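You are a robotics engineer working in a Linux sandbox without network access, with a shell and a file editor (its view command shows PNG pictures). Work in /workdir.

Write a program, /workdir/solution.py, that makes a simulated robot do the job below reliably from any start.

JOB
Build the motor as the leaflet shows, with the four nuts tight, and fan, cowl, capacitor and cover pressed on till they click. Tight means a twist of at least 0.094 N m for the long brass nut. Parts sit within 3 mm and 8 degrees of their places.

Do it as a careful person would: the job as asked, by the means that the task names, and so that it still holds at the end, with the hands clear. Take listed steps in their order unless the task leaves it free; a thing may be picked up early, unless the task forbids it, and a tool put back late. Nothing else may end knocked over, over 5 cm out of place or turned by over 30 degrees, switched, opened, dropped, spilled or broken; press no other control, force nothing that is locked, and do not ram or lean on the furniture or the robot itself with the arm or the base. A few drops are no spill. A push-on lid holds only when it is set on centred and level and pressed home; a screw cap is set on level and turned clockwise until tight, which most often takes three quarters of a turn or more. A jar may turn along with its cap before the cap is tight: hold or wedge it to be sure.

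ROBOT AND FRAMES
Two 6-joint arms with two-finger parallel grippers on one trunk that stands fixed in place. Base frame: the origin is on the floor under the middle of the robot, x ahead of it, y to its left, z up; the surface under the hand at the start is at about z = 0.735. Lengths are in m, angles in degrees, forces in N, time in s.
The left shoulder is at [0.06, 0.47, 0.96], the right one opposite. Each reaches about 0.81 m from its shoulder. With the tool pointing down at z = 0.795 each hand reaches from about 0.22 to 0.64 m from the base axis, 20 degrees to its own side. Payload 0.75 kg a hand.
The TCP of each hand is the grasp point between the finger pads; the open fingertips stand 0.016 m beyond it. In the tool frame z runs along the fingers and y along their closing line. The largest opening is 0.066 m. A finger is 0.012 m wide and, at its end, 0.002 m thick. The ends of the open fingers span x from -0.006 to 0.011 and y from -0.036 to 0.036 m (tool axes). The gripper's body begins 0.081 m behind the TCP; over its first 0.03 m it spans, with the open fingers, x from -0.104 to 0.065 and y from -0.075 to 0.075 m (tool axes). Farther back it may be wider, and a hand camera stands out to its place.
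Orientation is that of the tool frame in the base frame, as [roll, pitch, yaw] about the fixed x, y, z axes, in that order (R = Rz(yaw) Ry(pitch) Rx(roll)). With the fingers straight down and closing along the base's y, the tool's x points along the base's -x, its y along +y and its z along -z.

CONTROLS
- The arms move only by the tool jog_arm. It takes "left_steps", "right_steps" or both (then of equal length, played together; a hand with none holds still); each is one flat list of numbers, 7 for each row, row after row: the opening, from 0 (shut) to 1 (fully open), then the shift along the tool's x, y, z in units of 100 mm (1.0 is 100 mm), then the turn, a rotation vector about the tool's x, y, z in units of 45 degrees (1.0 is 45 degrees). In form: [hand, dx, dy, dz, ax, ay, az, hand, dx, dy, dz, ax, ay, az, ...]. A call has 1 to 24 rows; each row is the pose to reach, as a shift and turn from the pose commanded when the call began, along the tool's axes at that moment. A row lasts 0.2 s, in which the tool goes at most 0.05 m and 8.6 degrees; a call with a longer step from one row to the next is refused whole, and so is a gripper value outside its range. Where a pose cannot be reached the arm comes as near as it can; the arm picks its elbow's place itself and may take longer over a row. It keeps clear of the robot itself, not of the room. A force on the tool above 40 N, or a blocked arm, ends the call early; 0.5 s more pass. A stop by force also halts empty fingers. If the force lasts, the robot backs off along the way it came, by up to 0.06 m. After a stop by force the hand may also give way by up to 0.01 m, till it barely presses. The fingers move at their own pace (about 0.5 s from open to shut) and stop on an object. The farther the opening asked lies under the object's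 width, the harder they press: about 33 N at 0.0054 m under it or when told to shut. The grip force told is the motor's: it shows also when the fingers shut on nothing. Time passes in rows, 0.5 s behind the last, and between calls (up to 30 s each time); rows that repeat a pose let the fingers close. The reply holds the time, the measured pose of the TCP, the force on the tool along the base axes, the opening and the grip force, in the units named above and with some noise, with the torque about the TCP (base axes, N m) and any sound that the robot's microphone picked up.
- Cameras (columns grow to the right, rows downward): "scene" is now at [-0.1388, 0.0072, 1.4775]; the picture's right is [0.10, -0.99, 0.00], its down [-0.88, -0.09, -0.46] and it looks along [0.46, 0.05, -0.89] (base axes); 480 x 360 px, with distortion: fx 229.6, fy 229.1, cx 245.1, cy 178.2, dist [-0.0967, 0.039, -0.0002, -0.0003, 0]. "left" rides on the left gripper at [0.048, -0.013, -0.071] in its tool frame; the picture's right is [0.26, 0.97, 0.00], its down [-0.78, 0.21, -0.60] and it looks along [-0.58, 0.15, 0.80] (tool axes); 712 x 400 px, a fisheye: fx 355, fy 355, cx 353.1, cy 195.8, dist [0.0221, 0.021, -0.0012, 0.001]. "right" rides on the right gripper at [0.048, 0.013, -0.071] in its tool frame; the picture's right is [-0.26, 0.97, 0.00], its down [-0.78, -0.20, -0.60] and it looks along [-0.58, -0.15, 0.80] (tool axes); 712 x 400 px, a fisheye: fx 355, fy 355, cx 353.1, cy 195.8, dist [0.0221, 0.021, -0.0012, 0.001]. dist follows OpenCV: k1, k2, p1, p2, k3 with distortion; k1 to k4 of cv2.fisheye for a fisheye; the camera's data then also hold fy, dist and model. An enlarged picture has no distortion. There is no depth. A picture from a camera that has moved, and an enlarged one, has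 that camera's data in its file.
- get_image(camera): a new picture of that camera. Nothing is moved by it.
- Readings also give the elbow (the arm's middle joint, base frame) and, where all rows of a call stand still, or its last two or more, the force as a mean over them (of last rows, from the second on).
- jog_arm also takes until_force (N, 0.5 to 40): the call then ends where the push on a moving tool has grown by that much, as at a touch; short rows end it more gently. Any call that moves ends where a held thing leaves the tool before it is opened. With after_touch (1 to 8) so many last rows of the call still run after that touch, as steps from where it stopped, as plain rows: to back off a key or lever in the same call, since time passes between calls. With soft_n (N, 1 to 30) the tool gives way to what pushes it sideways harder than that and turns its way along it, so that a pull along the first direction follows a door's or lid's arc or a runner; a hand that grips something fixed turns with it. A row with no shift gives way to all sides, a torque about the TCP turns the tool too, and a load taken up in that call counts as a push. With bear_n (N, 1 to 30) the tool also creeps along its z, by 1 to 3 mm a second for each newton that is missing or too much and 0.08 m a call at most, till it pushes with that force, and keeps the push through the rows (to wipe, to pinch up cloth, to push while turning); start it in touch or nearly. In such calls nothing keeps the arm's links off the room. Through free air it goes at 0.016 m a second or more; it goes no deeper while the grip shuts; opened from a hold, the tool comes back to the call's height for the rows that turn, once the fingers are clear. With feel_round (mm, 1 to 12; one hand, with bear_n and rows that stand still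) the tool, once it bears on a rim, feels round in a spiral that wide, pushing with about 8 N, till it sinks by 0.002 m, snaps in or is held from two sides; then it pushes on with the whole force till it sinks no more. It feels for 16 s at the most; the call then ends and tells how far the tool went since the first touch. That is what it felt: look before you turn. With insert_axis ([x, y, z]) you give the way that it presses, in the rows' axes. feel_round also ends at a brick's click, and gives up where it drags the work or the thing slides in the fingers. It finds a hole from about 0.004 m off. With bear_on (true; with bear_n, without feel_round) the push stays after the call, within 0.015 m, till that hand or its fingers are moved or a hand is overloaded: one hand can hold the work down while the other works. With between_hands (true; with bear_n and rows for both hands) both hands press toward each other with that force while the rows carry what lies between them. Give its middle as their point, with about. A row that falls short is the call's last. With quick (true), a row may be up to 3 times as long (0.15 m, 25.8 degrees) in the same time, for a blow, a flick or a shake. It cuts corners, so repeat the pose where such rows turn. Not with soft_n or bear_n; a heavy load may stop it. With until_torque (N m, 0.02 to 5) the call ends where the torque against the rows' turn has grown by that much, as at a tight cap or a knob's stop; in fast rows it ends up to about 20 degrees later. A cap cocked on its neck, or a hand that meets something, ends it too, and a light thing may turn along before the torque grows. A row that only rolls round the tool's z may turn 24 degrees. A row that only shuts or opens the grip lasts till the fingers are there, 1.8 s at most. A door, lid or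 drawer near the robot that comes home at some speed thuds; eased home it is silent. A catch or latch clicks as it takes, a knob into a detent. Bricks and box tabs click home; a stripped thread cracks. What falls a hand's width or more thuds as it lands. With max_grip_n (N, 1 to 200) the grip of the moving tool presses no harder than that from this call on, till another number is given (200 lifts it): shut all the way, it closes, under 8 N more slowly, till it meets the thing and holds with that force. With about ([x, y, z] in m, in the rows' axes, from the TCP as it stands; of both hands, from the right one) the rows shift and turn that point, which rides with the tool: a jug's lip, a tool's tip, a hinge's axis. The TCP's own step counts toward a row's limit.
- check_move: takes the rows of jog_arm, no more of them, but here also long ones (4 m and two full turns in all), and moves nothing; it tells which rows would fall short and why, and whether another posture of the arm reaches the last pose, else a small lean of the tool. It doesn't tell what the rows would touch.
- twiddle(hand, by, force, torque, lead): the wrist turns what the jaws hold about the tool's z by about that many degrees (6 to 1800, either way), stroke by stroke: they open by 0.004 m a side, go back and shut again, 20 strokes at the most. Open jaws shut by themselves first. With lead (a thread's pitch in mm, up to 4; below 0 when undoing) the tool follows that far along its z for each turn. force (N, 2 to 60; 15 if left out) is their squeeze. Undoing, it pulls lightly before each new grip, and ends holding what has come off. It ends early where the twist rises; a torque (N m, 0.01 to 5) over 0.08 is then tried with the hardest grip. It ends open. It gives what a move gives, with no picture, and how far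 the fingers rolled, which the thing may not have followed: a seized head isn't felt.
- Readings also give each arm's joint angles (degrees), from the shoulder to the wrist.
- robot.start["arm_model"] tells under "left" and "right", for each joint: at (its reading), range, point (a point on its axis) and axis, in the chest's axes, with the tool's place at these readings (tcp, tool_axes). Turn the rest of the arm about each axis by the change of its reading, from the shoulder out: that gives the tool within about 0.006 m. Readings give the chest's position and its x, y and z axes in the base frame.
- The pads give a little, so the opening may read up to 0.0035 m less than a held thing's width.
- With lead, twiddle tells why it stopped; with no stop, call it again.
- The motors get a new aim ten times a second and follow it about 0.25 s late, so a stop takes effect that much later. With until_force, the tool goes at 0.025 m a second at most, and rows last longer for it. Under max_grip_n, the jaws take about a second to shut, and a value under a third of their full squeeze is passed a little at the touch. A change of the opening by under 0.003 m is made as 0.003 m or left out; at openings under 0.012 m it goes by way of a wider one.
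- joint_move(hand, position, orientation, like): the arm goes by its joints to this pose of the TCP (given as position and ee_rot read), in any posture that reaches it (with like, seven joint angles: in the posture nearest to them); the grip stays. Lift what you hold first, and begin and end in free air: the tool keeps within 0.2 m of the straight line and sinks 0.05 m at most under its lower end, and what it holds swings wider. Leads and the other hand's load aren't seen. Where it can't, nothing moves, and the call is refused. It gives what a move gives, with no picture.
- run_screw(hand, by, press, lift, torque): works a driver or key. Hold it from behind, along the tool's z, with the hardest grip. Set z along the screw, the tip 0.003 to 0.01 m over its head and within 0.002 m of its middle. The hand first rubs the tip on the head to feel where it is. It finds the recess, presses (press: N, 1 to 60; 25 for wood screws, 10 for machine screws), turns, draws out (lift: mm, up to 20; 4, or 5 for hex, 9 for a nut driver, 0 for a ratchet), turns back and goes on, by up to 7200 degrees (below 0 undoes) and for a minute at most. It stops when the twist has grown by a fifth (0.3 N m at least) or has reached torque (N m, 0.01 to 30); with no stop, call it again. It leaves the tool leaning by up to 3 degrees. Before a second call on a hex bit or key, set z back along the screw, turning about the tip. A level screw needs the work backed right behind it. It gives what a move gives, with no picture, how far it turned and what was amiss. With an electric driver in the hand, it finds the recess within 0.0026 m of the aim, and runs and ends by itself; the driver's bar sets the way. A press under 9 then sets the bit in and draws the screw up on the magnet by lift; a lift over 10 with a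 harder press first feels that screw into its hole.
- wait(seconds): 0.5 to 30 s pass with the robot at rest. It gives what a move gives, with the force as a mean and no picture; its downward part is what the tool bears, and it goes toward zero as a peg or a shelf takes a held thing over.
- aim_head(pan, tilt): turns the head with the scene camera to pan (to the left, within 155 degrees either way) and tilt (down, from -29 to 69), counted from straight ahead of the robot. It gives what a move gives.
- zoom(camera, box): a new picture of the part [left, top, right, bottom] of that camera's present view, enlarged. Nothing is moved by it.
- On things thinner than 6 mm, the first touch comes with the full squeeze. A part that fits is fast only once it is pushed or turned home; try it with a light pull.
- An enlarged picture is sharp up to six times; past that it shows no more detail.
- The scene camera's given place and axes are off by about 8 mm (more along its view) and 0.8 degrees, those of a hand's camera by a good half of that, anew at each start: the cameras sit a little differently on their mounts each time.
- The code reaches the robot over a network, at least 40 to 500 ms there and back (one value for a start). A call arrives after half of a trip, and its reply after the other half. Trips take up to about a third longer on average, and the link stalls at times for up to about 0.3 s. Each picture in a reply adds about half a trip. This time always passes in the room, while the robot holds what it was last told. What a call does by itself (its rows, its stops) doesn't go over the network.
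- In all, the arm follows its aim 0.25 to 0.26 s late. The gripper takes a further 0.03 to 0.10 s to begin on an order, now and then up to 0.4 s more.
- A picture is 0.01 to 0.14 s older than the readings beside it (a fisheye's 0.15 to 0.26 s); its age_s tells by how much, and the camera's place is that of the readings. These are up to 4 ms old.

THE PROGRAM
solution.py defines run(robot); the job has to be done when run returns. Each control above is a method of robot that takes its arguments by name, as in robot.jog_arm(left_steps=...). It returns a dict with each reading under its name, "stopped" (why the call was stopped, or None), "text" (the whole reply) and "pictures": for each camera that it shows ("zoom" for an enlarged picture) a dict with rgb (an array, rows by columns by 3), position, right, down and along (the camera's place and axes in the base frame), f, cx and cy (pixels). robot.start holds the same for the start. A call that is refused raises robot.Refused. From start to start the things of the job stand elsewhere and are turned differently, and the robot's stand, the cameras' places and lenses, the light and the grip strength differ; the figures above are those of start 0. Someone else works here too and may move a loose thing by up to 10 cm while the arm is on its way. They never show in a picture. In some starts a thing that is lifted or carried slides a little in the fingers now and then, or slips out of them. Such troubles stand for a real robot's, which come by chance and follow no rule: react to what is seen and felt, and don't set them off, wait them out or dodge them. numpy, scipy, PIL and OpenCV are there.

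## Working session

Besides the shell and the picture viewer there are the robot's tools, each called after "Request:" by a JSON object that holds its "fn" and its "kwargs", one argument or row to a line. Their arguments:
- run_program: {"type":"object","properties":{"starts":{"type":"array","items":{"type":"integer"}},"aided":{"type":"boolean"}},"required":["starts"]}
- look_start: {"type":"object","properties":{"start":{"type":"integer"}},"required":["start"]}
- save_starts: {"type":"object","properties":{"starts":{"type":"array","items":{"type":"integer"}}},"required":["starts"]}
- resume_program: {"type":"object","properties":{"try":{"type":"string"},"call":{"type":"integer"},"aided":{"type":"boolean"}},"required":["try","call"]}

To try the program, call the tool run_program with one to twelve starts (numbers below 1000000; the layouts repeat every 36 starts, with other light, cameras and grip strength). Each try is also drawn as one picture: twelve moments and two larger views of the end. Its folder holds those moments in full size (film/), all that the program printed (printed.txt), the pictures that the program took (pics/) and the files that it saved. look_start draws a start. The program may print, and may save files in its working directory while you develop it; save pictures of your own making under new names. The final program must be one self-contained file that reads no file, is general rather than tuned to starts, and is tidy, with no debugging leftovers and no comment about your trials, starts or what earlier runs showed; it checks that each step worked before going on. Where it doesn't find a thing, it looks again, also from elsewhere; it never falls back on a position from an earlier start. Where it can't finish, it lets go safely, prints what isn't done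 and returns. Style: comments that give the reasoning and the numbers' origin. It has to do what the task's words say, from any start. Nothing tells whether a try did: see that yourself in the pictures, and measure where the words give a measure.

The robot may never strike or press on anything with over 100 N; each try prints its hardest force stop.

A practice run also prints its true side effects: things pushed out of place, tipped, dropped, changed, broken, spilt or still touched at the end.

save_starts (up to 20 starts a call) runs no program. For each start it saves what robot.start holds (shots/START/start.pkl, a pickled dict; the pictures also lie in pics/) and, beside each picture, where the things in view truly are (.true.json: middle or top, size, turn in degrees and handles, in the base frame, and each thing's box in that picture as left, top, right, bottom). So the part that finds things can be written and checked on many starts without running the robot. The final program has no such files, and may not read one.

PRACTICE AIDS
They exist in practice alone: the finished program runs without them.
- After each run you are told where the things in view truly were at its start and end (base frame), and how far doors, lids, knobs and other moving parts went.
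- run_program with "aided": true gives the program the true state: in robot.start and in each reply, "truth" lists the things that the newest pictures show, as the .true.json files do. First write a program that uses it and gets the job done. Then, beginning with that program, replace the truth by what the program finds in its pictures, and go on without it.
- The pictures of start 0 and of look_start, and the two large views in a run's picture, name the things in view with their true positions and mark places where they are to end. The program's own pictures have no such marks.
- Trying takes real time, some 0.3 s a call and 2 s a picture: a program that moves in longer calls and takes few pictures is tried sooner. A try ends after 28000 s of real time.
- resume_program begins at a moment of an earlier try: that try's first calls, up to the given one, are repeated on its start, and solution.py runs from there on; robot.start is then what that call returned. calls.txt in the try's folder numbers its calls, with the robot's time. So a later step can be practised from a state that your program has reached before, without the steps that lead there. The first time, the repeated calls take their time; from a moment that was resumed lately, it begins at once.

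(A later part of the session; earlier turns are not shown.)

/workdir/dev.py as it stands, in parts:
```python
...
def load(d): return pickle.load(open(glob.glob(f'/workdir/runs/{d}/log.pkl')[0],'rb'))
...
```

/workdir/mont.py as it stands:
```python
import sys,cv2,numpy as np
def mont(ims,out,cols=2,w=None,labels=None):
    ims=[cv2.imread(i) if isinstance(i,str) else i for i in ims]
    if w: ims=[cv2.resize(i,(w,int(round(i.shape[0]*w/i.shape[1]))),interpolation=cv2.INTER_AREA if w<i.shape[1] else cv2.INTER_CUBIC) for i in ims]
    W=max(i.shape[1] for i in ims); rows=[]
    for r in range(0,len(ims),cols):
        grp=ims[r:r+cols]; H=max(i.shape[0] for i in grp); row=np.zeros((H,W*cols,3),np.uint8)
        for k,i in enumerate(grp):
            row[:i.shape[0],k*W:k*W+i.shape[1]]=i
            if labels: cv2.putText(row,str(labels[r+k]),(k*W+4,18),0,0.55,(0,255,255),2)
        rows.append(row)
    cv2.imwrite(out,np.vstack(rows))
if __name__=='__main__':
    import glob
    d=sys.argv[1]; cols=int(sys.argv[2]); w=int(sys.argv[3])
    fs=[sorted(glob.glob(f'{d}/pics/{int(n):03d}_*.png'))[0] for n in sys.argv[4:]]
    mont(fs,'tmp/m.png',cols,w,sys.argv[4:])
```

```bash
cd /workdir; cat dev.py base1.py kerr.py kin.py; cat solution.py
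```

```text
import glob,pickle,json,sys,time
from mont import mont
for f in sorted(glob.glob('/workdir/src/m[0-9]_*.py')): exec(compile(open(f).read(),f,'exec'))
np.set_printoptions(precision=2,suppress=True,linewidth=200)
from scipy.optimize import least_squares
def load(d): return pickle.load(open(glob.glob(f'/workdir/runs/{d}/log.pkl')[0],'rb'))
def jr(side,rep):
    m=1 if side=='right' else -1
    return np.radians(np.array(rep[side+'_joint angles'])[[0,1,3,4,5,6]]*[m,1,1,m,1,m])
def tr(side,rep): return pose(rep[side+'_position'],Rotation.from_euler('xyz',rep[side+'_ee_rot'],degrees=True).as_matrix())
def paint(view,items,s=1,gamma=1.0):
    im=cv2.resize(view.rgb[:,:,::-1],None,fx=s,fy=s,interpolation=cv2.INTER_CUBIC)
    if gamma!=1: im=(255*(im/255.)**gamma).astype(np.uint8)
    cols=[(0,255,0),(0,0,255),(255,255,0),(255,0,255),(0,255,255)]
    for k,(shape,T) in enumerate(items):
        for u,v in view.outline(shape,T)[1]: cv2.circle(im,(int(round(((u+.5)*s-.5)*16)),int(round(((v+.5)*s-.5)*16))),14,cols[k%5],-1,cv2.LINE_AA,4)
    return im
def d6(d): return f"{d[:3]*1000} {np.degrees(d[3:])}"
def bundle(items,make,D,reaches,spread,fixed=(),verbose=True):
    """items: list of dict(view,T,key,arg); poses shared by key; make(D,arg)->Shape. Joint fit of dims and poses."""
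    keys=[k for k in D if k not in fixed]; D=dict(D); pk=sorted(set(i['key'] for i in items),key=str); T0={i['key']:i['T'] for i in items}; T=dict(T0)
    for reach in reaches:
        A=[];B=[];W=[];S=[]
        for it in items:
            v=it['view']; X=T[it['key']]; sh=make(D,it.get('arg')); eye=apply(inverse(X),v.camera[:3,3])
            P0,tg=sh.outline(eye); P=apply(X,P0); uv=v.project(P); ok=~sh.hides(P0,eye,0.1*MM)&v.contains(uv)&~v.blocked(P)
            if ok.sum()<6: continue
            P=P[ok]; uv=uv[ok]; al=unit(v.project(P+1e-4*tg[ok]@X[:3,:3].T)-uv); n=np.c_[al[:,1],-al[:,0]]
            sc=v.pixels_per_metre(P.mean(0)); off,st=v.edges_near(uv,n,max(2,reach*sc))
            pull=np.column_stack([((v.project(P+d)-uv)*n).sum(1)/1e-4 for d in 1e-4*np.eye(3)])/sc
            J=np.zeros((len(P),len(keys)+6*len(pk))); j=len(keys)+6*pk.index(it['key']); J[:,j:j+6]=np.c_[pull,np.cross(P-X[:3,3],pull)]
            for j,k in enumerate(keys):
                J[:,j]=((apply(X,make({**D,k:D[k]+0.01},it.get('arg')).outline(eye)[0])[ok]-P)*pull).sum(1)/0.01/MM
            A.append(J);B.append(off/sc);W.append(np.clip((st-.1)/.4,0,1)*it.get('w',1));S.append(np.full(len(P),max(reach/3,.6/sc)))
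        A,B,W,S=map(np.concatenate,(A,B,W,S)); x=np.zeros(A.shape[1])
        K=np.r_[np.full(len(keys),1/(3*MM)**2),np.tile(1/np.square(spread),len(pk))]; x0=np.r_[np.zeros(len(keys)),np.concatenate([difference(T[k],T0[k]) for k in pk])]
        for _ in range(5):
            w=W/(1+((B-A@x)/S)**2)**2/(0.4*MM)**2; H=A.T*w@A+np.diag(K); x=np.linalg.solve(H,A.T@(w*B)-K*x0)
        for j,k in enumerate(keys): D[k]+=x[j]/MM
        for j,k in enumerate(pk): T[k]=nudged(T[k],x[len(keys)+6*j:][:6])
    sd=np.sqrt(np.diag(np.linalg.inv(H)))/MM
    if verbose: print('med res mm',np.median(np.abs(B-A@x)[W>.5])/MM,{k:f'{D[k]:.2f}~{sd[j]:.2f}' for j,k in enumerate(keys)})
    return D,T
from dev import *
FD=dict(px=50,py=95,pz=8,pr=2,f=37,fz=40,fz0=32,fr=.3,rs=28.2,rr=2.95,rz=130,tr=2,so=26.3,si=23.6,sz=45,bo=16.3,bi=13.1,bz=49.8,ho=6.5,hz=40,cy=72,co=17,ci=14,cz=24,ty=-70,tx=25,tw=19,tz=32,tt=3,trr=1.5,bx=40,by=85,bzz=11,br=3.7)
def make(D,arg=None):
    g=type('o',(),D); s=Shape()
    s.rounded_block(g.px,g.py,0,g.pz,g.pr,count=20)
    s.loop(rectangle(g.f,g.f,g.fz),14).loop(rectangle(g.f,g.f,g.fz0),10).prism(rectangle(g.f,g.f,0),g.fz0,g.fz).tube(0,28,0,g.fz0)
    for x,y,_ in rectangle(g.rs,g.rs,0):
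        s.wall(g.rr,g.fz+2,g.rz-2,(x,y),14).ring(g.tr,g.rz,(x,y),10).tube(0,g.rr,g.fz,g.rz-1,(x,y))
    for x,y,_ in rectangle(g.bx,g.by,0): s.ring(g.br,g.bzz,(x,y),10)
    s.ring(g.so,g.sz).ring(g.si,g.sz).tube(g.si,g.so,g.fz,g.sz).ring(g.bo,g.bz).ring(g.bi,g.bz).tube(g.bi,g.bo,g.fz,g.bz).ring(g.ho,g.hz,count=20)
    s.ring(g.co,g.cz,(0,g.cy),24).ring(g.ci,g.cz,(0,g.cy),24).wall(g.co,g.pz,g.cz,(0,g.cy),5).tube(g.ci,g.co,g.pz,g.cz,(0,g.cy))
    s.loop(rectangle(g.tx-g.trr,g.tw-g.trr,g.tz-g.trr,(0,g.ty)),10,g.trr)
    s.prism(rectangle(g.tx,g.tw,0,(0,g.ty)),g.pz,g.tz-g.trr)
    return s
def mount(log,side):
    its=[];last=None
    for m,k,r in log:
        if 'left_position' in r: last=r
        if m=='zoom' and k['box'][0]==180 and k['camera']==side:
            v=View(r['pictures']['zoom']); v.camera=inverse(tr(side,last))@v.given; its.append((v,fingers(last[side+'_gripper_width'])))
    v,sh=its[0]; T,sc=seek(v,sh,[pose(v.camera[:3,2]*d) for d in np.arange(-12,13,2)*MM],0.012,0.0005,False)
    return fit(its[:2],T,np.r_[[.01]*3,[.4*DEG]*3],np.array([2,1.5,1,.6,.4,.4])*MM,np.eye(4))[0]
def collect(runs):
  items=[]
  for n in runs:
    log=load(n); M=np.array(log[0][2]['truth'][0]['centre'])+[0.125,-0.16,-0.009]; last=None; F={}; sh=make(FD)
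    for i,(m,k,r) in enumerate(log):
        if 'left_position' in r: last=r
        if m=='get_image' or (m=='zoom' and k['box'][0]==170):
            s=k['camera']
            if s not in F: F[s]=mount(log,s)
            v=View(list(r['pictures'].values())[0]); tool=tr(s,last)@F[s]; v.blockers=[(finger_solids(last[s+'_gripper_width']),tool)]
            if m=='get_image':
                e=v.camera[:3,3]; ray=unit(M-e)
                T,sc=seek(v,sh,[pose(M+ray*d,rot(ray*a*DEG)) for a in range(-8,9,2) for d in (-.01,0,.01)],0.035,0.002,False)
                T,ag=fit([(v,sh)],T,np.r_[[.03]*3,[5*DEG]*3],np.array([6,5,4,3,2,1.5,1,1])*MM); key=(n,i)
                print(key,s,round(sc,2),round(ag,2),d6(difference(T,pose(M))))
            if ag>0.35: items.append(dict(view=v,T=T,key=key,M=M,side=s,rep=last,tool=tool,m=m,w=1 if m=='zoom' else .5))
  return items
if __name__=='__main__':
    items=collect([f'006_start{n}' for n in (0,12,15,5)])
    zk={it['key'] for it in items if it['m']=='zoom'}; its=[it for it in items if it['m']=='zoom']
    D,T=bundle(its,make,FD,np.array([2,1.5,1.2,1,.8,.6,.5,.5])*MM,np.r_[[.03]*3,[5*DEG]*3],fixed=('py',))
    for it in items: it['view']._smooth={}
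    pickle.dump((D,T,items),open('tmp/base1.pkl','wb'))
    mont([paint(it['view'],[(make(D),T[it['key']])],gamma=.7) for it in [its[i] for i in (2,6,11,len(its)-2)]],'tmp/m.png',2)
from dev import *
import base1
D,T,items=pickle.load(open('tmp/base1.pkl','rb')); sh=base1.make(D); rows=[]
for it in items:
    X,ag=fit([(it['view'],sh)],T.get(it['key'],it['T']),np.r_[[.03]*3,[5*DEG]*3],np.array([1.5,1,.7,.5])*MM); it['view']._smooth={}
    true=pose(it['M'])@inverse(X)@it['tool']; s=it['side']; qr=jr(s,it['rep']); qt=joints_for(s,true)
    rows.append((it['key'],s,it['m'],ag,qr,true,tr(s,it['rep']),it['rep'][s+'_contact_force']))
    if it['m']=='get_image' and it['key'][0] in('006_start0','006_start15'): print(it['key'][1],s[0],round(ag,2),np.degrees(qr).round(0),'dq',np.degrees(qt-qr),'d',d6(difference(true,tr(s,it['rep']))))
pickle.dump(rows,open('tmp/kerr.pkl','wb'))
d=np.array([difference(b[5],a[5]) for a,b in zip(rows,rows[1:]) if a[0]==b[0] and a[3]>.6]); print('zoom-raw',d6(d.mean(0)),d6(d.std(0)))
import numpy as np, cv2, pickle, time
from scipy.spatial.transform import Rotation as Rot
def rpy(a): return Rot.from_euler('xyz', a, degrees=True).as_matrix()
DOWN=np.diag([-1.,1,-1])
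def Rz(d): return Rot.from_euler('z',d,degrees=True).as_matrix()
def Ry(d): return Rot.from_euler('y',d,degrees=True).as_matrix()
def Rx(d): return Rot.from_euler('x',d,degrees=True).as_matrix()
def rv(v): return Rot.from_rotvec(v).as_matrix()
def tool(yaw,tilt=0): return Rz(yaw)@Ry(-tilt)@DOWN
SH={'left':np.array([0.06,0.47,0.96]),'right':np.array([0.06,-0.47,0.96])}
def reach(side,p,R): return np.linalg.norm(np.array(p)-0.2*R[:,2]-SH[side])
def fk(model,q,chest=np.array([0,0,0.96])):
    R=np.eye(3); t=np.zeros(3); axes=[]; pts=[]
    for a,p,ax,qq in zip(model['at'],model['point'],model['axis'],q):
        ax=np.array(ax); p=np.array(p)
        axes.append(R@ax); pts.append(R@p+t+chest)
        if not ax.any(): continue
        r=rv(ax/np.linalg.norm(ax)*np.radians(qq-a))
        t=R@(p-r@p)+t; R=R@r
    return R@np.array(model['tcp'])+t+chest, R@np.array(model['tool_axes']).T, np.array(axes), np.array(pts)
def camR(pic): return np.array([pic['right'],pic['down'],pic['along']]).T
def proj_cam(pic,X):
    X=np.atleast_2d(X)
    if pic.get('model')=='fisheye':
        r=np.hypot(X[:,0],X[:,1]); th=np.arctan2(r,X[:,2]); k=pic['dist']; t2=th*th
        s=th*(1+t2*(k[0]+t2*(k[1]+t2*(k[2]+t2*k[3]))))/np.maximum(r,1e-12)
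        return np.c_[pic['cx']+pic['f']*s*X[:,0],pic['cy']+pic['fy']*s*X[:,1]]
    x=X[:,0]/X[:,2]; y=X[:,1]/X[:,2]
    if pic.get('model')=='radial':
        k1,k2,p1,p2,k3=pic['dist']; r2=x*x+y*y; d=1+r2*(k1+r2*(k2+r2*k3))
        x,y=x*d+2*p1*x*y+p2*(r2+2*x*x), y*d+p1*(r2+2*y*y)+2*p2*x*y
    return np.c_[pic['cx']+pic['f']*x,pic['cy']+pic.get('fy',pic['f'])*y]
def proj(pic,P,pos=None,R=None):
    pos=pic['position'] if pos is None else pos; R=camR(pic) if R is None else R
    return proj_cam(pic,(np.atleast_2d(P)-pos)@R)
def ray_cam(pic,uv):
    uv=np.atleast_2d(np.array(uv,float)); x=(uv[:,0]-pic['cx'])/pic['f']; y=(uv[:,1]-pic['cy'])/pic.get('fy',pic['f'])
    if pic.get('model')=='fisheye':
        d=np.hypot(x,y); th=d.copy(); k=pic['dist']
        for _ in range(8):
            t2=th*th; th=d/(1+t2*(k[0]+t2*(k[1]+t2*(k[2]+t2*k[3]))))
        s=np.sin(th)/np.maximum(d,1e-12); return np.c_[x*s,y*s,np.cos(th)]
    if pic.get('model')=='radial':
        K=np.array([[pic['f'],0,pic['cx']],[0,pic['fy'],pic['cy']],[0,0,1]])
        x,y=cv2.undistortPoints(uv.reshape(-1,1,2),K,np.array(pic['dist'])).reshape(-1,2).T
    v=np.c_[x,y,np.ones_like(x)]; return v/np.linalg.norm(v,axis=1)[:,None]
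def onplane(pic,uv,z,pos=None,R=None):
    pos=pic['position'] if pos is None else pos; R=camR(pic) if R is None else R
    d=ray_cam(pic,uv)@R.T; return pos+d*((z-pos[2])/d[:,2])[:,None]
class Log:
    def __init__(s,robot): s.r=robot; s.log=[('start',{},robot.start)]; s.start=robot.start; s.last=robot.start; s.Refused=robot.Refused
    def __getattr__(s,n):
        def f(**k):
            t=time.time(); rep=getattr(s.r,n)(**k); rep['real']=time.time()-t; s.log.append((n,k,rep))
            if 'left_position' in rep: s.last=rep
            return rep
        return f
    def save(s): pickle.dump(s.log,open('log.pkl','wb'))
class Arm:
    def __init__(s,robot,side):
        s.r=robot; s.side=side
        s.p=np.array(robot.start[side+'_position']); s.R=rpy(robot.start[side+'_ee_rot']); s.g=1.0
    def meas(s): return np.array(s.r.last[s.side+'_position']), rpy(s.r.last[s.side+'_ee_rot'])
    def rows(s,p,R,g=None,n=None,step=0.04,hold=0):
        g=s.g if g is None else g
        d=s.R.T@(np.array(p)-s.p); rv=Rot.from_matrix(s.R.T@R).as_rotvec(degrees=True)
        n=n or int(max(1,np.ceil(np.linalg.norm(d)/step),np.ceil(np.linalg.norm(rv)/8)))
        out=[]
        for i in list(range(1,n+1))+[n]*hold:
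            out+= [g,*(d*i/n*10),*(rv*i/n/45)]
        return [float(x) for x in out]
    def go(s,p,R=None,g=None,**k):
        R=s.R if R is None else R
        rep=s.r.jog_arm(**{s.side+'_steps':s.rows(p,R,g,k.pop('n',None),k.pop('step',0.04),k.pop('hold',0))},**k)
        s.p=np.array(p,float); s.R=R
        if g is not None: s.g=g
        return rep
L1,L2,L3,GAM=np.hypot(0.3,0.05955),0.3,0.1997,np.arctan2(0.05955,0.3)
def rz(a): c,s=np.cos(a),np.sin(a); return np.array([[c,-s,0],[s,c,0],[0,0,1]])
def ry(a): c,s=np.cos(a),np.sin(a); return np.array([[c,0,s],[0,1,0],[-s,0,c]])
def FK(side,a):
    b=a[1]+a[2]; W=SH[side]+rz(a[0])@[L1*np.sin(a[1]+GAM)+L2*np.sin(b),0,L1*np.cos(a[1]+GAM)+L2*np.cos(b)]
    R=rz(a[0])@ry(b)@rz(a[3])@ry(a[4])@rz(a[5]); return W+L3*R[:,2],R
def IK(side,p,R):
    w=np.array(p)-L3*R[:,2]-SH[side]; d=np.linalg.norm(w); c=(d*d-L1*L1-L2*L2)/(2*L1*L2)
    if abs(c)>1: return None
    e=np.arccos(c); a0=np.arctan2(w[1],w[0]); al=np.arctan2(np.hypot(w[0],w[1]),w[2])-np.arctan2(L2*np.sin(e),L1+L2*c)
    M=(rz(a0)@ry(al+e)).T@R
    return np.array([a0,al-GAM,e+GAM,np.arctan2(M[1,2],M[0,2]),np.arccos(np.clip(M[2,2],-1,1)),np.arctan2(M[2,1],-M[2,0])])
def joints(side,rep):
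    m=1 if side=='right' else -1
    return np.radians(np.array(rep[side+'_joint angles'])[[0,1,3,4,5,6]]*[m,1,1,m,1,m])
def toolR(yaw,lean,roll=0): return Rz(yaw)@Ry(-lean)@DOWN@Rz(roll)
class JArm:
    def __init__(s,robot,side):
        s.r=robot; s.side=side; s.g=1.0; s.a=None
    def sync(s,p,R):
        s.r.joint_move(hand=s.side,position=[float(x) for x in p],orientation=[float(x) for x in Rot.from_matrix(R).as_euler('xyz',degrees=True)])
        s.a=IK(s.side,p,R); s.r.last['cmd']=(s.side,s.a.copy())
    def rows(s,path,g):
        p0,R0=FK(s.side,s.a); out=[]
        for a in path:
            p,R=FK(s.side,a); out+=[g,*(R0.T@(p-p0)*10),*(Rot.from_matrix(R0.T@R).as_rotvec(degrees=True)/45)]
        return [float(x) for x in out]
    def go(s,a,g=None,hold=0,n=None,**k):
        s.g=s.g if g is None else g
        for m in range(n or 1,200):
            path=[s.a+(a-s.a)*i/m for i in range(m+1)]; P=[FK(s.side,x) for x in path]
            if all(np.linalg.norm(A[0]-B[0])<0.045 and Rot.from_matrix(A[1].T@B[1]).magnitude()<np.radians(8.2) for A,B in zip(P,P[1:])): break
        path=path[1:]+[a]*hold
        while path:
            part,path=path[:20],path[20:]
            rep=s.r.jog_arm(**{s.side+'_steps':s.rows(part,s.g)},**k); s.a=part[-1].copy(); rep['cmd']=(s.side,s.a.copy())
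            if 'out of reach' in rep['text'] or rep['stopped']: print('!!',rep['stopped'],[l for l in rep['text'].split('\n') if 'reach' in l or 'short' in l])
        return rep
    def to(s,p,R,**k):
        a=IK(s.side,p,R)
        if a is None or a[2]<np.radians(24) or np.abs(a[[3,5]]).max()>np.radians(172): return None
        return s.go(a,**k)
import numpy as np, cv2, pickle, time
from scipy.spatial.transform import Rotation as Rot
def rpy(a): return Rot.from_euler('xyz', a, degrees=True).as_matrix()
DOWN=np.diag([-1.,1,-1])
def Rz(d): return Rot.from_euler('z',d,degrees=True).as_matrix()
def Ry(d): return Rot.from_euler('y',d,degrees=True).as_matrix()
def Rx(d): return Rot.from_euler('x',d,degrees=True).as_matrix()
def rv(v): return Rot.from_rotvec(v).as_matrix()
def tool(yaw,tilt=0): return Rz(yaw)@Ry(-tilt)@DOWN
SH={'left':np.array([0.06,0.47,0.96]),'right':np.array([0.06,-0.47,0.96])}
def reach(side,p,R): return np.linalg.norm(np.array(p)-0.2*R[:,2]-SH[side])
def fk(model,q,chest=np.array([0,0,0.96])):
    R=np.eye(3); t=np.zeros(3); axes=[]; pts=[]
    for a,p,ax,qq in zip(model['at'],model['point'],model['axis'],q):
        ax=np.array(ax); p=np.array(p)
        axes.append(R@ax); pts.append(R@p+t+chest)
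        if not ax.any(): continue
        r=rv(ax/np.linalg.norm(ax)*np.radians(qq-a))
        t=R@(p-r@p)+t; R=R@r
    return R@np.array(model['tcp'])+t+chest, R@np.array(model['tool_axes']).T, np.array(axes), np.array(pts)
def camR(pic): return np.array([pic['right'],pic['down'],pic['along']]).T
def proj_cam(pic,X):
    X=np.atleast_2d(X)
    if pic.get('model')=='fisheye':
        r=np.hypot(X[:,0],X[:,1]); th=np.arctan2(r,X[:,2]); k=pic['dist']; t2=th*th
        s=th*(1+t2*(k[0]+t2*(k[1]+t2*(k[2]+t2*k[3]))))/np.maximum(r,1e-12)
        return np.c_[pic['cx']+pic['f']*s*X[:,0],pic['cy']+pic['fy']*s*X[:,1]]
    x=X[:,0]/X[:,2]; y=X[:,1]/X[:,2]
    if pic.get('model')=='radial':
        k1,k2,p1,p2,k3=pic['dist']; r2=x*x+y*y; d=1+r2*(k1+r2*(k2+r2*k3))
        x,y=x*d+2*p1*x*y+p2*(r2+2*x*x), y*d+p1*(r2+2*y*y)+2*p2*x*y
    return np.c_[pic['cx']+pic['f']*x,pic['cy']+pic.get('fy',pic['f'])*y]
def proj(pic,P,pos=None,R=None):
    pos=pic['position'] if pos is None else pos; R=camR(pic) if R is None else R
    return proj_cam(pic,(np.atleast_2d(P)-pos)@R)
def ray_cam(pic,uv):
    uv=np.atleast_2d(np.array(uv,float)); x=(uv[:,0]-pic['cx'])/pic['f']; y=(uv[:,1]-pic['cy'])/pic.get('fy',pic['f'])
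    if pic.get('model')=='fisheye':
        d=np.hypot(x,y); th=d.copy(); k=pic['dist']
        for _ in range(8):
            t2=th*th; th=d/(1+t2*(k[0]+t2*(k[1]+t2*(k[2]+t2*k[3]))))
        s=np.sin(th)/np.maximum(d,1e-12); return np.c_[x*s,y*s,np.cos(th)]
    if pic.get('model')=='radial':
        K=np.array([[pic['f'],0,pic['cx']],[0,pic['fy'],pic['cy']],[0,0,1]])
        x,y=cv2.undistortPoints(uv.reshape(-1,1,2),K,np.array(pic['dist'])).reshape(-1,2).T
    v=np.c_[x,y,np.ones_like(x)]; return v/np.linalg.norm(v,axis=1)[:,None]
def onplane(pic,uv,z,pos=None,R=None):
    pos=pic['position'] if pos is None else pos; R=camR(pic) if R is None else R
    d=ray_cam(pic,uv)@R.T; return pos+d*((z-pos[2])/d[:,2])[:,None]
class Log:
    def __init__(s,robot): s.r=robot; s.log=[('start',{},robot.start)]; s.start=robot.start; s.last=robot.start; s.Refused=robot.Refused
    def __getattr__(s,n):
        def f(**k):
            t=time.time(); rep=getattr(s.r,n)(**k); rep['real']=time.time()-t; s.log.append((n,k,rep))
            if 'left_position' in rep: s.last=rep
            return rep
        return f
    def save(s): pickle.dump(s.log,open('log.pkl','wb'))
class Arm:
    def __init__(s,robot,side):
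        s.r=robot; s.side=side
        s.p=np.array(robot.start[side+'_position']); s.R=rpy(robot.start[side+'_ee_rot']); s.g=1.0
    def meas(s): return np.array(s.r.last[s.side+'_position']), rpy(s.r.last[s.side+'_ee_rot'])
    def rows(s,p,R,g=None,n=None,step=0.04,hold=0):
        g=s.g if g is None else g
        d=s.R.T@(np.array(p)-s.p); rv=Rot.from_matrix(s.R.T@R).as_rotvec(degrees=True)
        n=n or int(max(1,np.ceil(np.linalg.norm(d)/step),np.ceil(np.linalg.norm(rv)/8)))
        out=[]
        for i in list(range(1,n+1))+[n]*hold:
            out+= [g,*(d*i/n*10),*(rv*i/n/45)]
        return [float(x) for x in out]
    def go(s,p,R=None,g=None,**k):
        R=s.R if R is None else R
        rep=s.r.jog_arm(**{s.side+'_steps':s.rows(p,R,g,k.pop('n',None),k.pop('step',0.04),k.pop('hold',0))},**k)
        s.p=np.array(p,float); s.R=R
        if g is not None: s.g=g
        return rep
L1,L2,L3,GAM=np.hypot(0.3,0.05955),0.3,0.1997,np.arctan2(0.05955,0.3)
def rz(a): c,s=np.cos(a),np.sin(a); return np.array([[c,-s,0],[s,c,0],[0,0,1]])
def ry(a): c,s=np.cos(a),np.sin(a); return np.array([[c,0,s],[0,1,0],[-s,0,c]])
def FK(side,a):
    b=a[1]+a[2]; W=SH[side]+rz(a[0])@[L1*np.sin(a[1]+GAM)+L2*np.sin(b),0,L1*np.cos(a[1]+GAM)+L2*np.cos(b)]
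    R=rz(a[0])@ry(b)@rz(a[3])@ry(a[4])@rz(a[5]); return W+L3*R[:,2],R
def IK(side,p,R):
    w=np.array(p)-L3*R[:,2]-SH[side]; d=np.linalg.norm(w); c=(d*d-L1*L1-L2*L2)/(2*L1*L2)
    if abs(c)>1: return None
    e=np.arccos(c); a0=np.arctan2(w[1],w[0]); al=np.arctan2(np.hypot(w[0],w[1]),w[2])-np.arctan2(L2*np.sin(e),L1+L2*c)
    M=(rz(a0)@ry(al+e)).T@R
    return np.array([a0,al-GAM,e+GAM,np.arctan2(M[1,2],M[0,2]),np.arccos(np.clip(M[2,2],-1,1)),np.arctan2(M[2,1],-M[2,0])])
def joints(side,rep):
    m=1 if side=='right' else -1
    return np.radians(np.array(rep[side+'_joint angles'])[[0,1,3,4,5,6]]*[m,1,1,m,1,m])
def toolR(yaw,lean,roll=0): return Rz(yaw)@Ry(-lean)@DOWN@Rz(roll)
class JArm:
    def __init__(s,robot,side):
        s.r=robot; s.side=side; s.g=1.0; s.a=None
    def sync(s,p,R):
        s.r.joint_move(hand=s.side,position=[float(x) for x in p],orientation=[float(x) for x in Rot.from_matrix(R).as_euler('xyz',degrees=True)])
        s.a=IK(s.side,p,R); s.r.last['cmd']=(s.side,s.a.copy())
    def rows(s,path,g):
        p0,R0=FK(s.side,s.a); out=[]
        for a in path:
            p,R=FK(s.side,a); out+=[g,*(R0.T@(p-p0)*10),*(Rot.from_matrix(R0.T@R).as_rotvec(degrees=True)/45)]
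        return [float(x) for x in out]
    def go(s,a,g=None,hold=0,n=None,**k):
        s.g=s.g if g is None else g
        for m in range(n or 1,200):
            path=[s.a+(a-s.a)*i/m for i in range(m+1)]; P=[FK(s.side,x) for x in path]
            if all(np.linalg.norm(A[0]-B[0])<0.045 and Rot.from_matrix(A[1].T@B[1]).magnitude()<np.radians(8.2) for A,B in zip(P,P[1:])): break
        path=path[1:]+[a]*hold
        while path:
            part,path=path[:20],path[20:]
            rep=s.r.jog_arm(**{s.side+'_steps':s.rows(part,s.g)},**k); s.a=part[-1].copy(); rep['cmd']=(s.side,s.a.copy())
            if 'out of reach' in rep['text'] or rep['stopped']: print('!!',rep['stopped'],[l for l in rep['text'].split('\n') if 'reach' in l or 'short' in l])
        return rep
    def to(s,p,R,**k):
        a=IK(s.side,p,R)
        if a is None or a[2]<np.radians(24) or np.abs(a[[3,5]]).max()>np.radians(172): return None
        return s.go(a,**k)
def run(robot):
    t0=time.time(); robot=Log(robot); rng=np.random.default_rng(1)
    A={s:JArm(robot,s) for s in SH}
    M=np.array(robot.start['truth'][0]['centre'])+[0.125,-0.16,-0.009]
    home={'left':[0.33,0.45,1.05],'right':[0.33,-0.45,1.05]}
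    for s in A: A[s].sync(home[s],DOWN)
    mode={0.392:0,0.442:1,0.492:2,0.542:3}[round(M[0],3)]
    if mode==0:
        for a5 in (60,75,90,100,110):
            for a6 in (100,120,140,170):
                arm=A['right']; a=np.radians([10,0,90,0,a5,a6]); path=[arm.a+(a-arm.a)*i/6 for i in range(1,7)]
                print(a5,a6,robot.check_move(right_steps=arm.rows(path,1))['text'][:200].replace('\n',' | '))
    for s in ('left','right') if mode%2==0 else ('right',):
        arm=A[s]; d=M-SH[s]; az=np.degrees(np.arctan2(d[1],d[0])); m=1 if s=='right' else -1
        views=[(0,0,0,0.05),(0,20,0,0.03),(0,40,0,0.10),(-45,25,0,0.04),(45,25,0,0.04),(25,30,180,0.0),(25,50,180,0.0),(55,40,180,0.0)]
        nf=0
        for dy,lean,roll,back in views:
            R=toolR(az+m*dy,lean,roll); h=R[:,2]*[1,1,0]; 
            p=M+[0,0,0.21 if lean<35 or roll else 0.16]-back*np.array([np.cos(np.radians(az+m*dy)),np.sin(np.radians(az+m*dy)),0])*(1 if lean else 0)
            u=d*[1,1,0]/np.hypot(d[0],d[1]); k=0
            while reach(s,p,R)>0.585 and k<6: p=p-0.01*u; k+=1
            if arm.to(p,R,hold=2) is None: print('skip',s,dy,lean,roll); continue
            robot.get_image(camera=s); robot.zoom(camera=s,box=[170,0,540,370])
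            if mode%2 and nf<2 or (mode==0 and nf==0):
                nf+=1; a0=arm.a.copy()
                for sg in ([1,1,1,1,1,1],[-1,-1,-1,-1,-1,-1],[1,-1,1,-1,-1,1],[-1,1,-1,1,1,-1]):
                    sg=np.array(sg); arm.go(a0-sg*np.radians(2.5)); arm.go(a0,n=3)
                    for w in (0.5,1.5): robot.wait(seconds=w)['cmd']=(s,a0)
                    robot.get_image(camera=s)
        arm.to(home[s],DOWN)
        for g in (1,0.7,0.4,0.2):
            arm.go(arm.a,g=g,hold=2); robot.zoom(camera=s,box=[180,40,530,390])
        arm.go(arm.a,g=1)
    robot.save()
    print('real',t0%10000,time.time()-t0, 'sim',robot.last['time_s'])
```

View /workdir/start0/pics/000_scene.png

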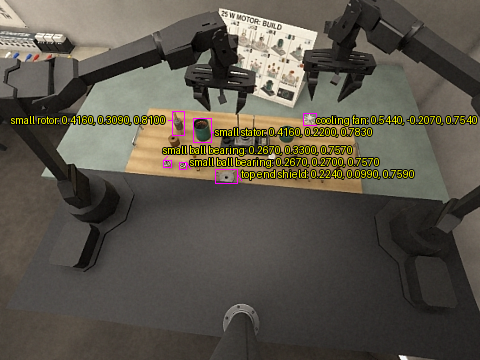

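```bash
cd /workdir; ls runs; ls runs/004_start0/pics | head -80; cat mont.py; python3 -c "
from dev import *
import json
t=json.load(open(glob.glob('shots/0/*scene*.true.json')[0])) if glob.glob('shots/0/*scene*.true.json') else json.load(open(glob.glob('shots/0/pics/*scene*.true.json')[0]))
for x in (t if isinstance(t,list) else t['things']): print(x)
"
```

```text
002_start1
003_start6
004_start0
005_start0
005_start1
005_start8
006_start0
006_start12
006_start15
006_start5
000_left.json
000_left.png
000_right.json
000_right.png
000_scene.json
000_scene.png
005_scene.json
005_scene.png
006_zoom.json
006_zoom.png
007_zoom.json
007_zoom.png
008_zoom.json
008_zoom.png
012_left.json
012_left.png
013_zoom.json
013_zoom.png
017_left.json
017_left.png
018_zoom.json
018_zoom.png
022_left.json
022_left.png
023_zoom.json
023_zoom.png
027_left.json
027_left.png
028_zoom.json
028_zoom.png
032_left.json
032_left.png
033_zoom.json
033_zoom.png
040_left.json
040_left.png
041_zoom.json
041_zoom.png
047_left.json
047_left.png
048_zoom.json
048_zoom.png
055_left.json
055_left.png
056_zoom.json
056_zoom.png
063_left.json
063_left.png
064_zoom.json
064_zoom.png
070_left.json
070_left.png
071_zoom.json
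071_zoom.png
081_right.json
081_right.png
082_zoom.json
082_zoom.png
088_right.json
088_right.png
089_zoom.json
089_zoom.png
095_right.json
095_right.png
096_zoom.json
096_zoom.png
102_right.json
102_right.png
103_zoom.json
103_zoom.png
110_right.json
110_right.png
111_zoom.json
111_zoom.png
117_right.json
117_right.png
118_zoom.json
118_zoom.png
121_right.json
121_right.png
import sys,cv2,numpy as np
def mont(ims,out,cols=2,w=None,labels=None):
    ims=[cv2.imread(i) if isinstance(i,str) else i for i in ims]
    if w: ims=[cv2.resize(i,(w,int(round(i.shape[0]*w/i.shape[1]))),interpolation=cv2.INTER_AREA if w<i.shape[1] else cv2.INTER_CUBIC) for i in ims]
    W=max(i.shape[1] for i in ims); rows=[]
    for r in range(0,len(ims),cols):
        grp=ims[r:r+cols]; H=max(i.shape[0] for i in grp); row=np.zeros((H,W*cols,3),np.uint8)
        for k,i in enumerate(grp):
            row[:i.shape[0],k*W:k*W+i.shape[1]]=i
            if labels: cv2.putText(row,str(labels[r+k]),(k*W+4,18),0,0.55,(0,255,255),2)
        rows.append(row)
    cv2.imwrite(out,np.vstack(rows))
if __name__=='__main__':
    import glob
    d=sys.argv[1]; cols=int(sys.argv[2]); w=int(sys.argv[3])
    fs=[sorted(glob.glob(f'{d}/pics/{int(n):03d}_*.png'))[0] for n in sys.argv[4:]]
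    mont(fs,'tmp/m.png',cols,w,sys.argv[4:])
{'name': 'wave spring', 'centre': [0.267, 0.21, 0.756], 'size': [0.026, 0.026, 0.002], 'yaw': -90.0, 'tilt': 0, 'foot_top_z': [0.755, 0.757]}
{'name': 'small ball bearing', 'centre': [0.267, 0.27, 0.757], 'size': [0.026, 0.026, 0.008], 'yaw': -90.0, 'tilt': 0, 'foot_top_z': [0.753, 0.761], 'box': [179, 162, 186, 169]}
{'name': 'small ball bearing', 'centre': [0.267, 0.33, 0.757], 'size': [0.026, 0.026, 0.008], 'yaw': -90.0, 'tilt': 0, 'foot_top_z': [0.753, 0.761], 'box': [163, 160, 171, 167]}
{'name': 'small stator', 'centre': [0.416, 0.22, 0.783], 'size': [0.06, 0.06, 0.072], 'yaw': 41.0, 'tilt': 0, 'foot_top_z': [0.747, 0.819], 'box': [193, 118, 211, 142]}
{'name': 'small rotor', 'centre': [0.416, 0.309, 0.81], 'size': [0.031, 0.031, 0.127], 'yaw': 132.0, 'tilt': 0, 'foot_top_z': [0.747, 0.874], 'box': [172, 111, 184, 135]}
{'name': 'top end shield', 'centre': [0.224, 0.099, 0.759], 'size': [0.072, 0.072, 0.024], 'yaw': -162.0, 'tilt': 0, 'foot_top_z': [0.747, 0.771], 'box': [215, 169, 237, 183]}
{'name': 'tie rod washer', 'centre': [0.262, -0.1, 0.756], 'size': [0.015, 0.015, 0.002], 'yaw': -90.0, 'tilt': 0, 'foot_top_z': [0.755, 0.757]}
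{'name': 'tie rod washer', 'centre': [0.262, -0.148, 0.756], 'size': [0.015, 0.015, 0.002], 'yaw': -90.0, 'tilt': 0, 'foot_top_z': [0.755, 0.757]}
{'name': 'tie rod washer', 'centre': [0.262, -0.196, 0.756], 'size': [0.015, 0.015, 0.002], 'yaw': -90.0, 'tilt': 0, 'foot_top_z': [0.755, 0.757]}
{'name': 'tie rod washer', 'centre': [0.262, -0.244, 0.756], 'size': [0.015, 0.015, 0.002], 'yaw': -90.0, 'tilt': 0, 'foot_top_z': [0.755, 0.757]}
{'name': 'slinger ring', 'centre': [0.477, 0.33, 0.755], 'size': [0.02, 0.02, 0.005], 'yaw': -90.0, 'tilt': 0, 'foot_top_z': [0.753, 0.758]}
{'name': 'long brass nut', 'centre': [0.312, 0.235, 0.756], 'size': [0.013, 0.015, 0.018], 'yaw': -49.0, 'tilt': 0, 'foot_top_z': [0.747, 0.765]}
{'name': 'long brass nut', 'centre': [0.384, -0.2, 0.756], 'size': [0.013, 0.015, 0.018], 'yaw': 6.0, 'tilt': 0, 'foot_top_z': [0.747, 0.765]}
{'name': 'long brass nut', 'centre': [0.493, -0.274, 0.756], 'size': [0.013, 0.015, 0.018], 'yaw': 135.0, 'tilt': 0, 'foot_top_z': [0.747, 0.765]}
{'name': 'long brass nut', 'centre': [0.309, -0.303, 0.756], 'size': [0.013, 0.015, 0.018], 'yaw': 55.0, 'tilt': 0, 'foot_top_z': [0.747, 0.765]}
{'name': 'cooling fan', 'centre': [0.544, -0.207, 0.754], 'size': [0.05, 0.05, 0.014], 'yaw': -161.0, 'tilt': 0, 'foot_top_z': [0.747, 0.761], 'box': [303, 113, 316, 125]}
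```

```bash
cd /workdir; python3 mont.py runs/004_start0 3 560 33 41 48 56 64 71 82 89 96 103 111 118; cp tmp/m.png tmp/m1.png;  python3 mont.py runs/004_start0 3 600 6 7 8; ls runs/002_start1/pics runs/003_start6/pics | head -60
```

```text
runs/002_start1/pics:
000_left.json
000_left.png
000_right.json
000_right.png
000_scene.json
000_scene.png

runs/003_start6/pics:
000_left.json
000_left.png
000_right.json
000_right.png
000_scene.json
000_scene.png
005_scene.json
005_scene.png
006_zoom.json
006_zoom.png
007_zoom.json
007_zoom.png
009_right.json
009_right.png
010_zoom.json
010_zoom.png
011_zoom.json
011_zoom.png
012_zoom.json
012_zoom.png
013_zoom.json
013_zoom.png
014_zoom.json
014_zoom.png
```

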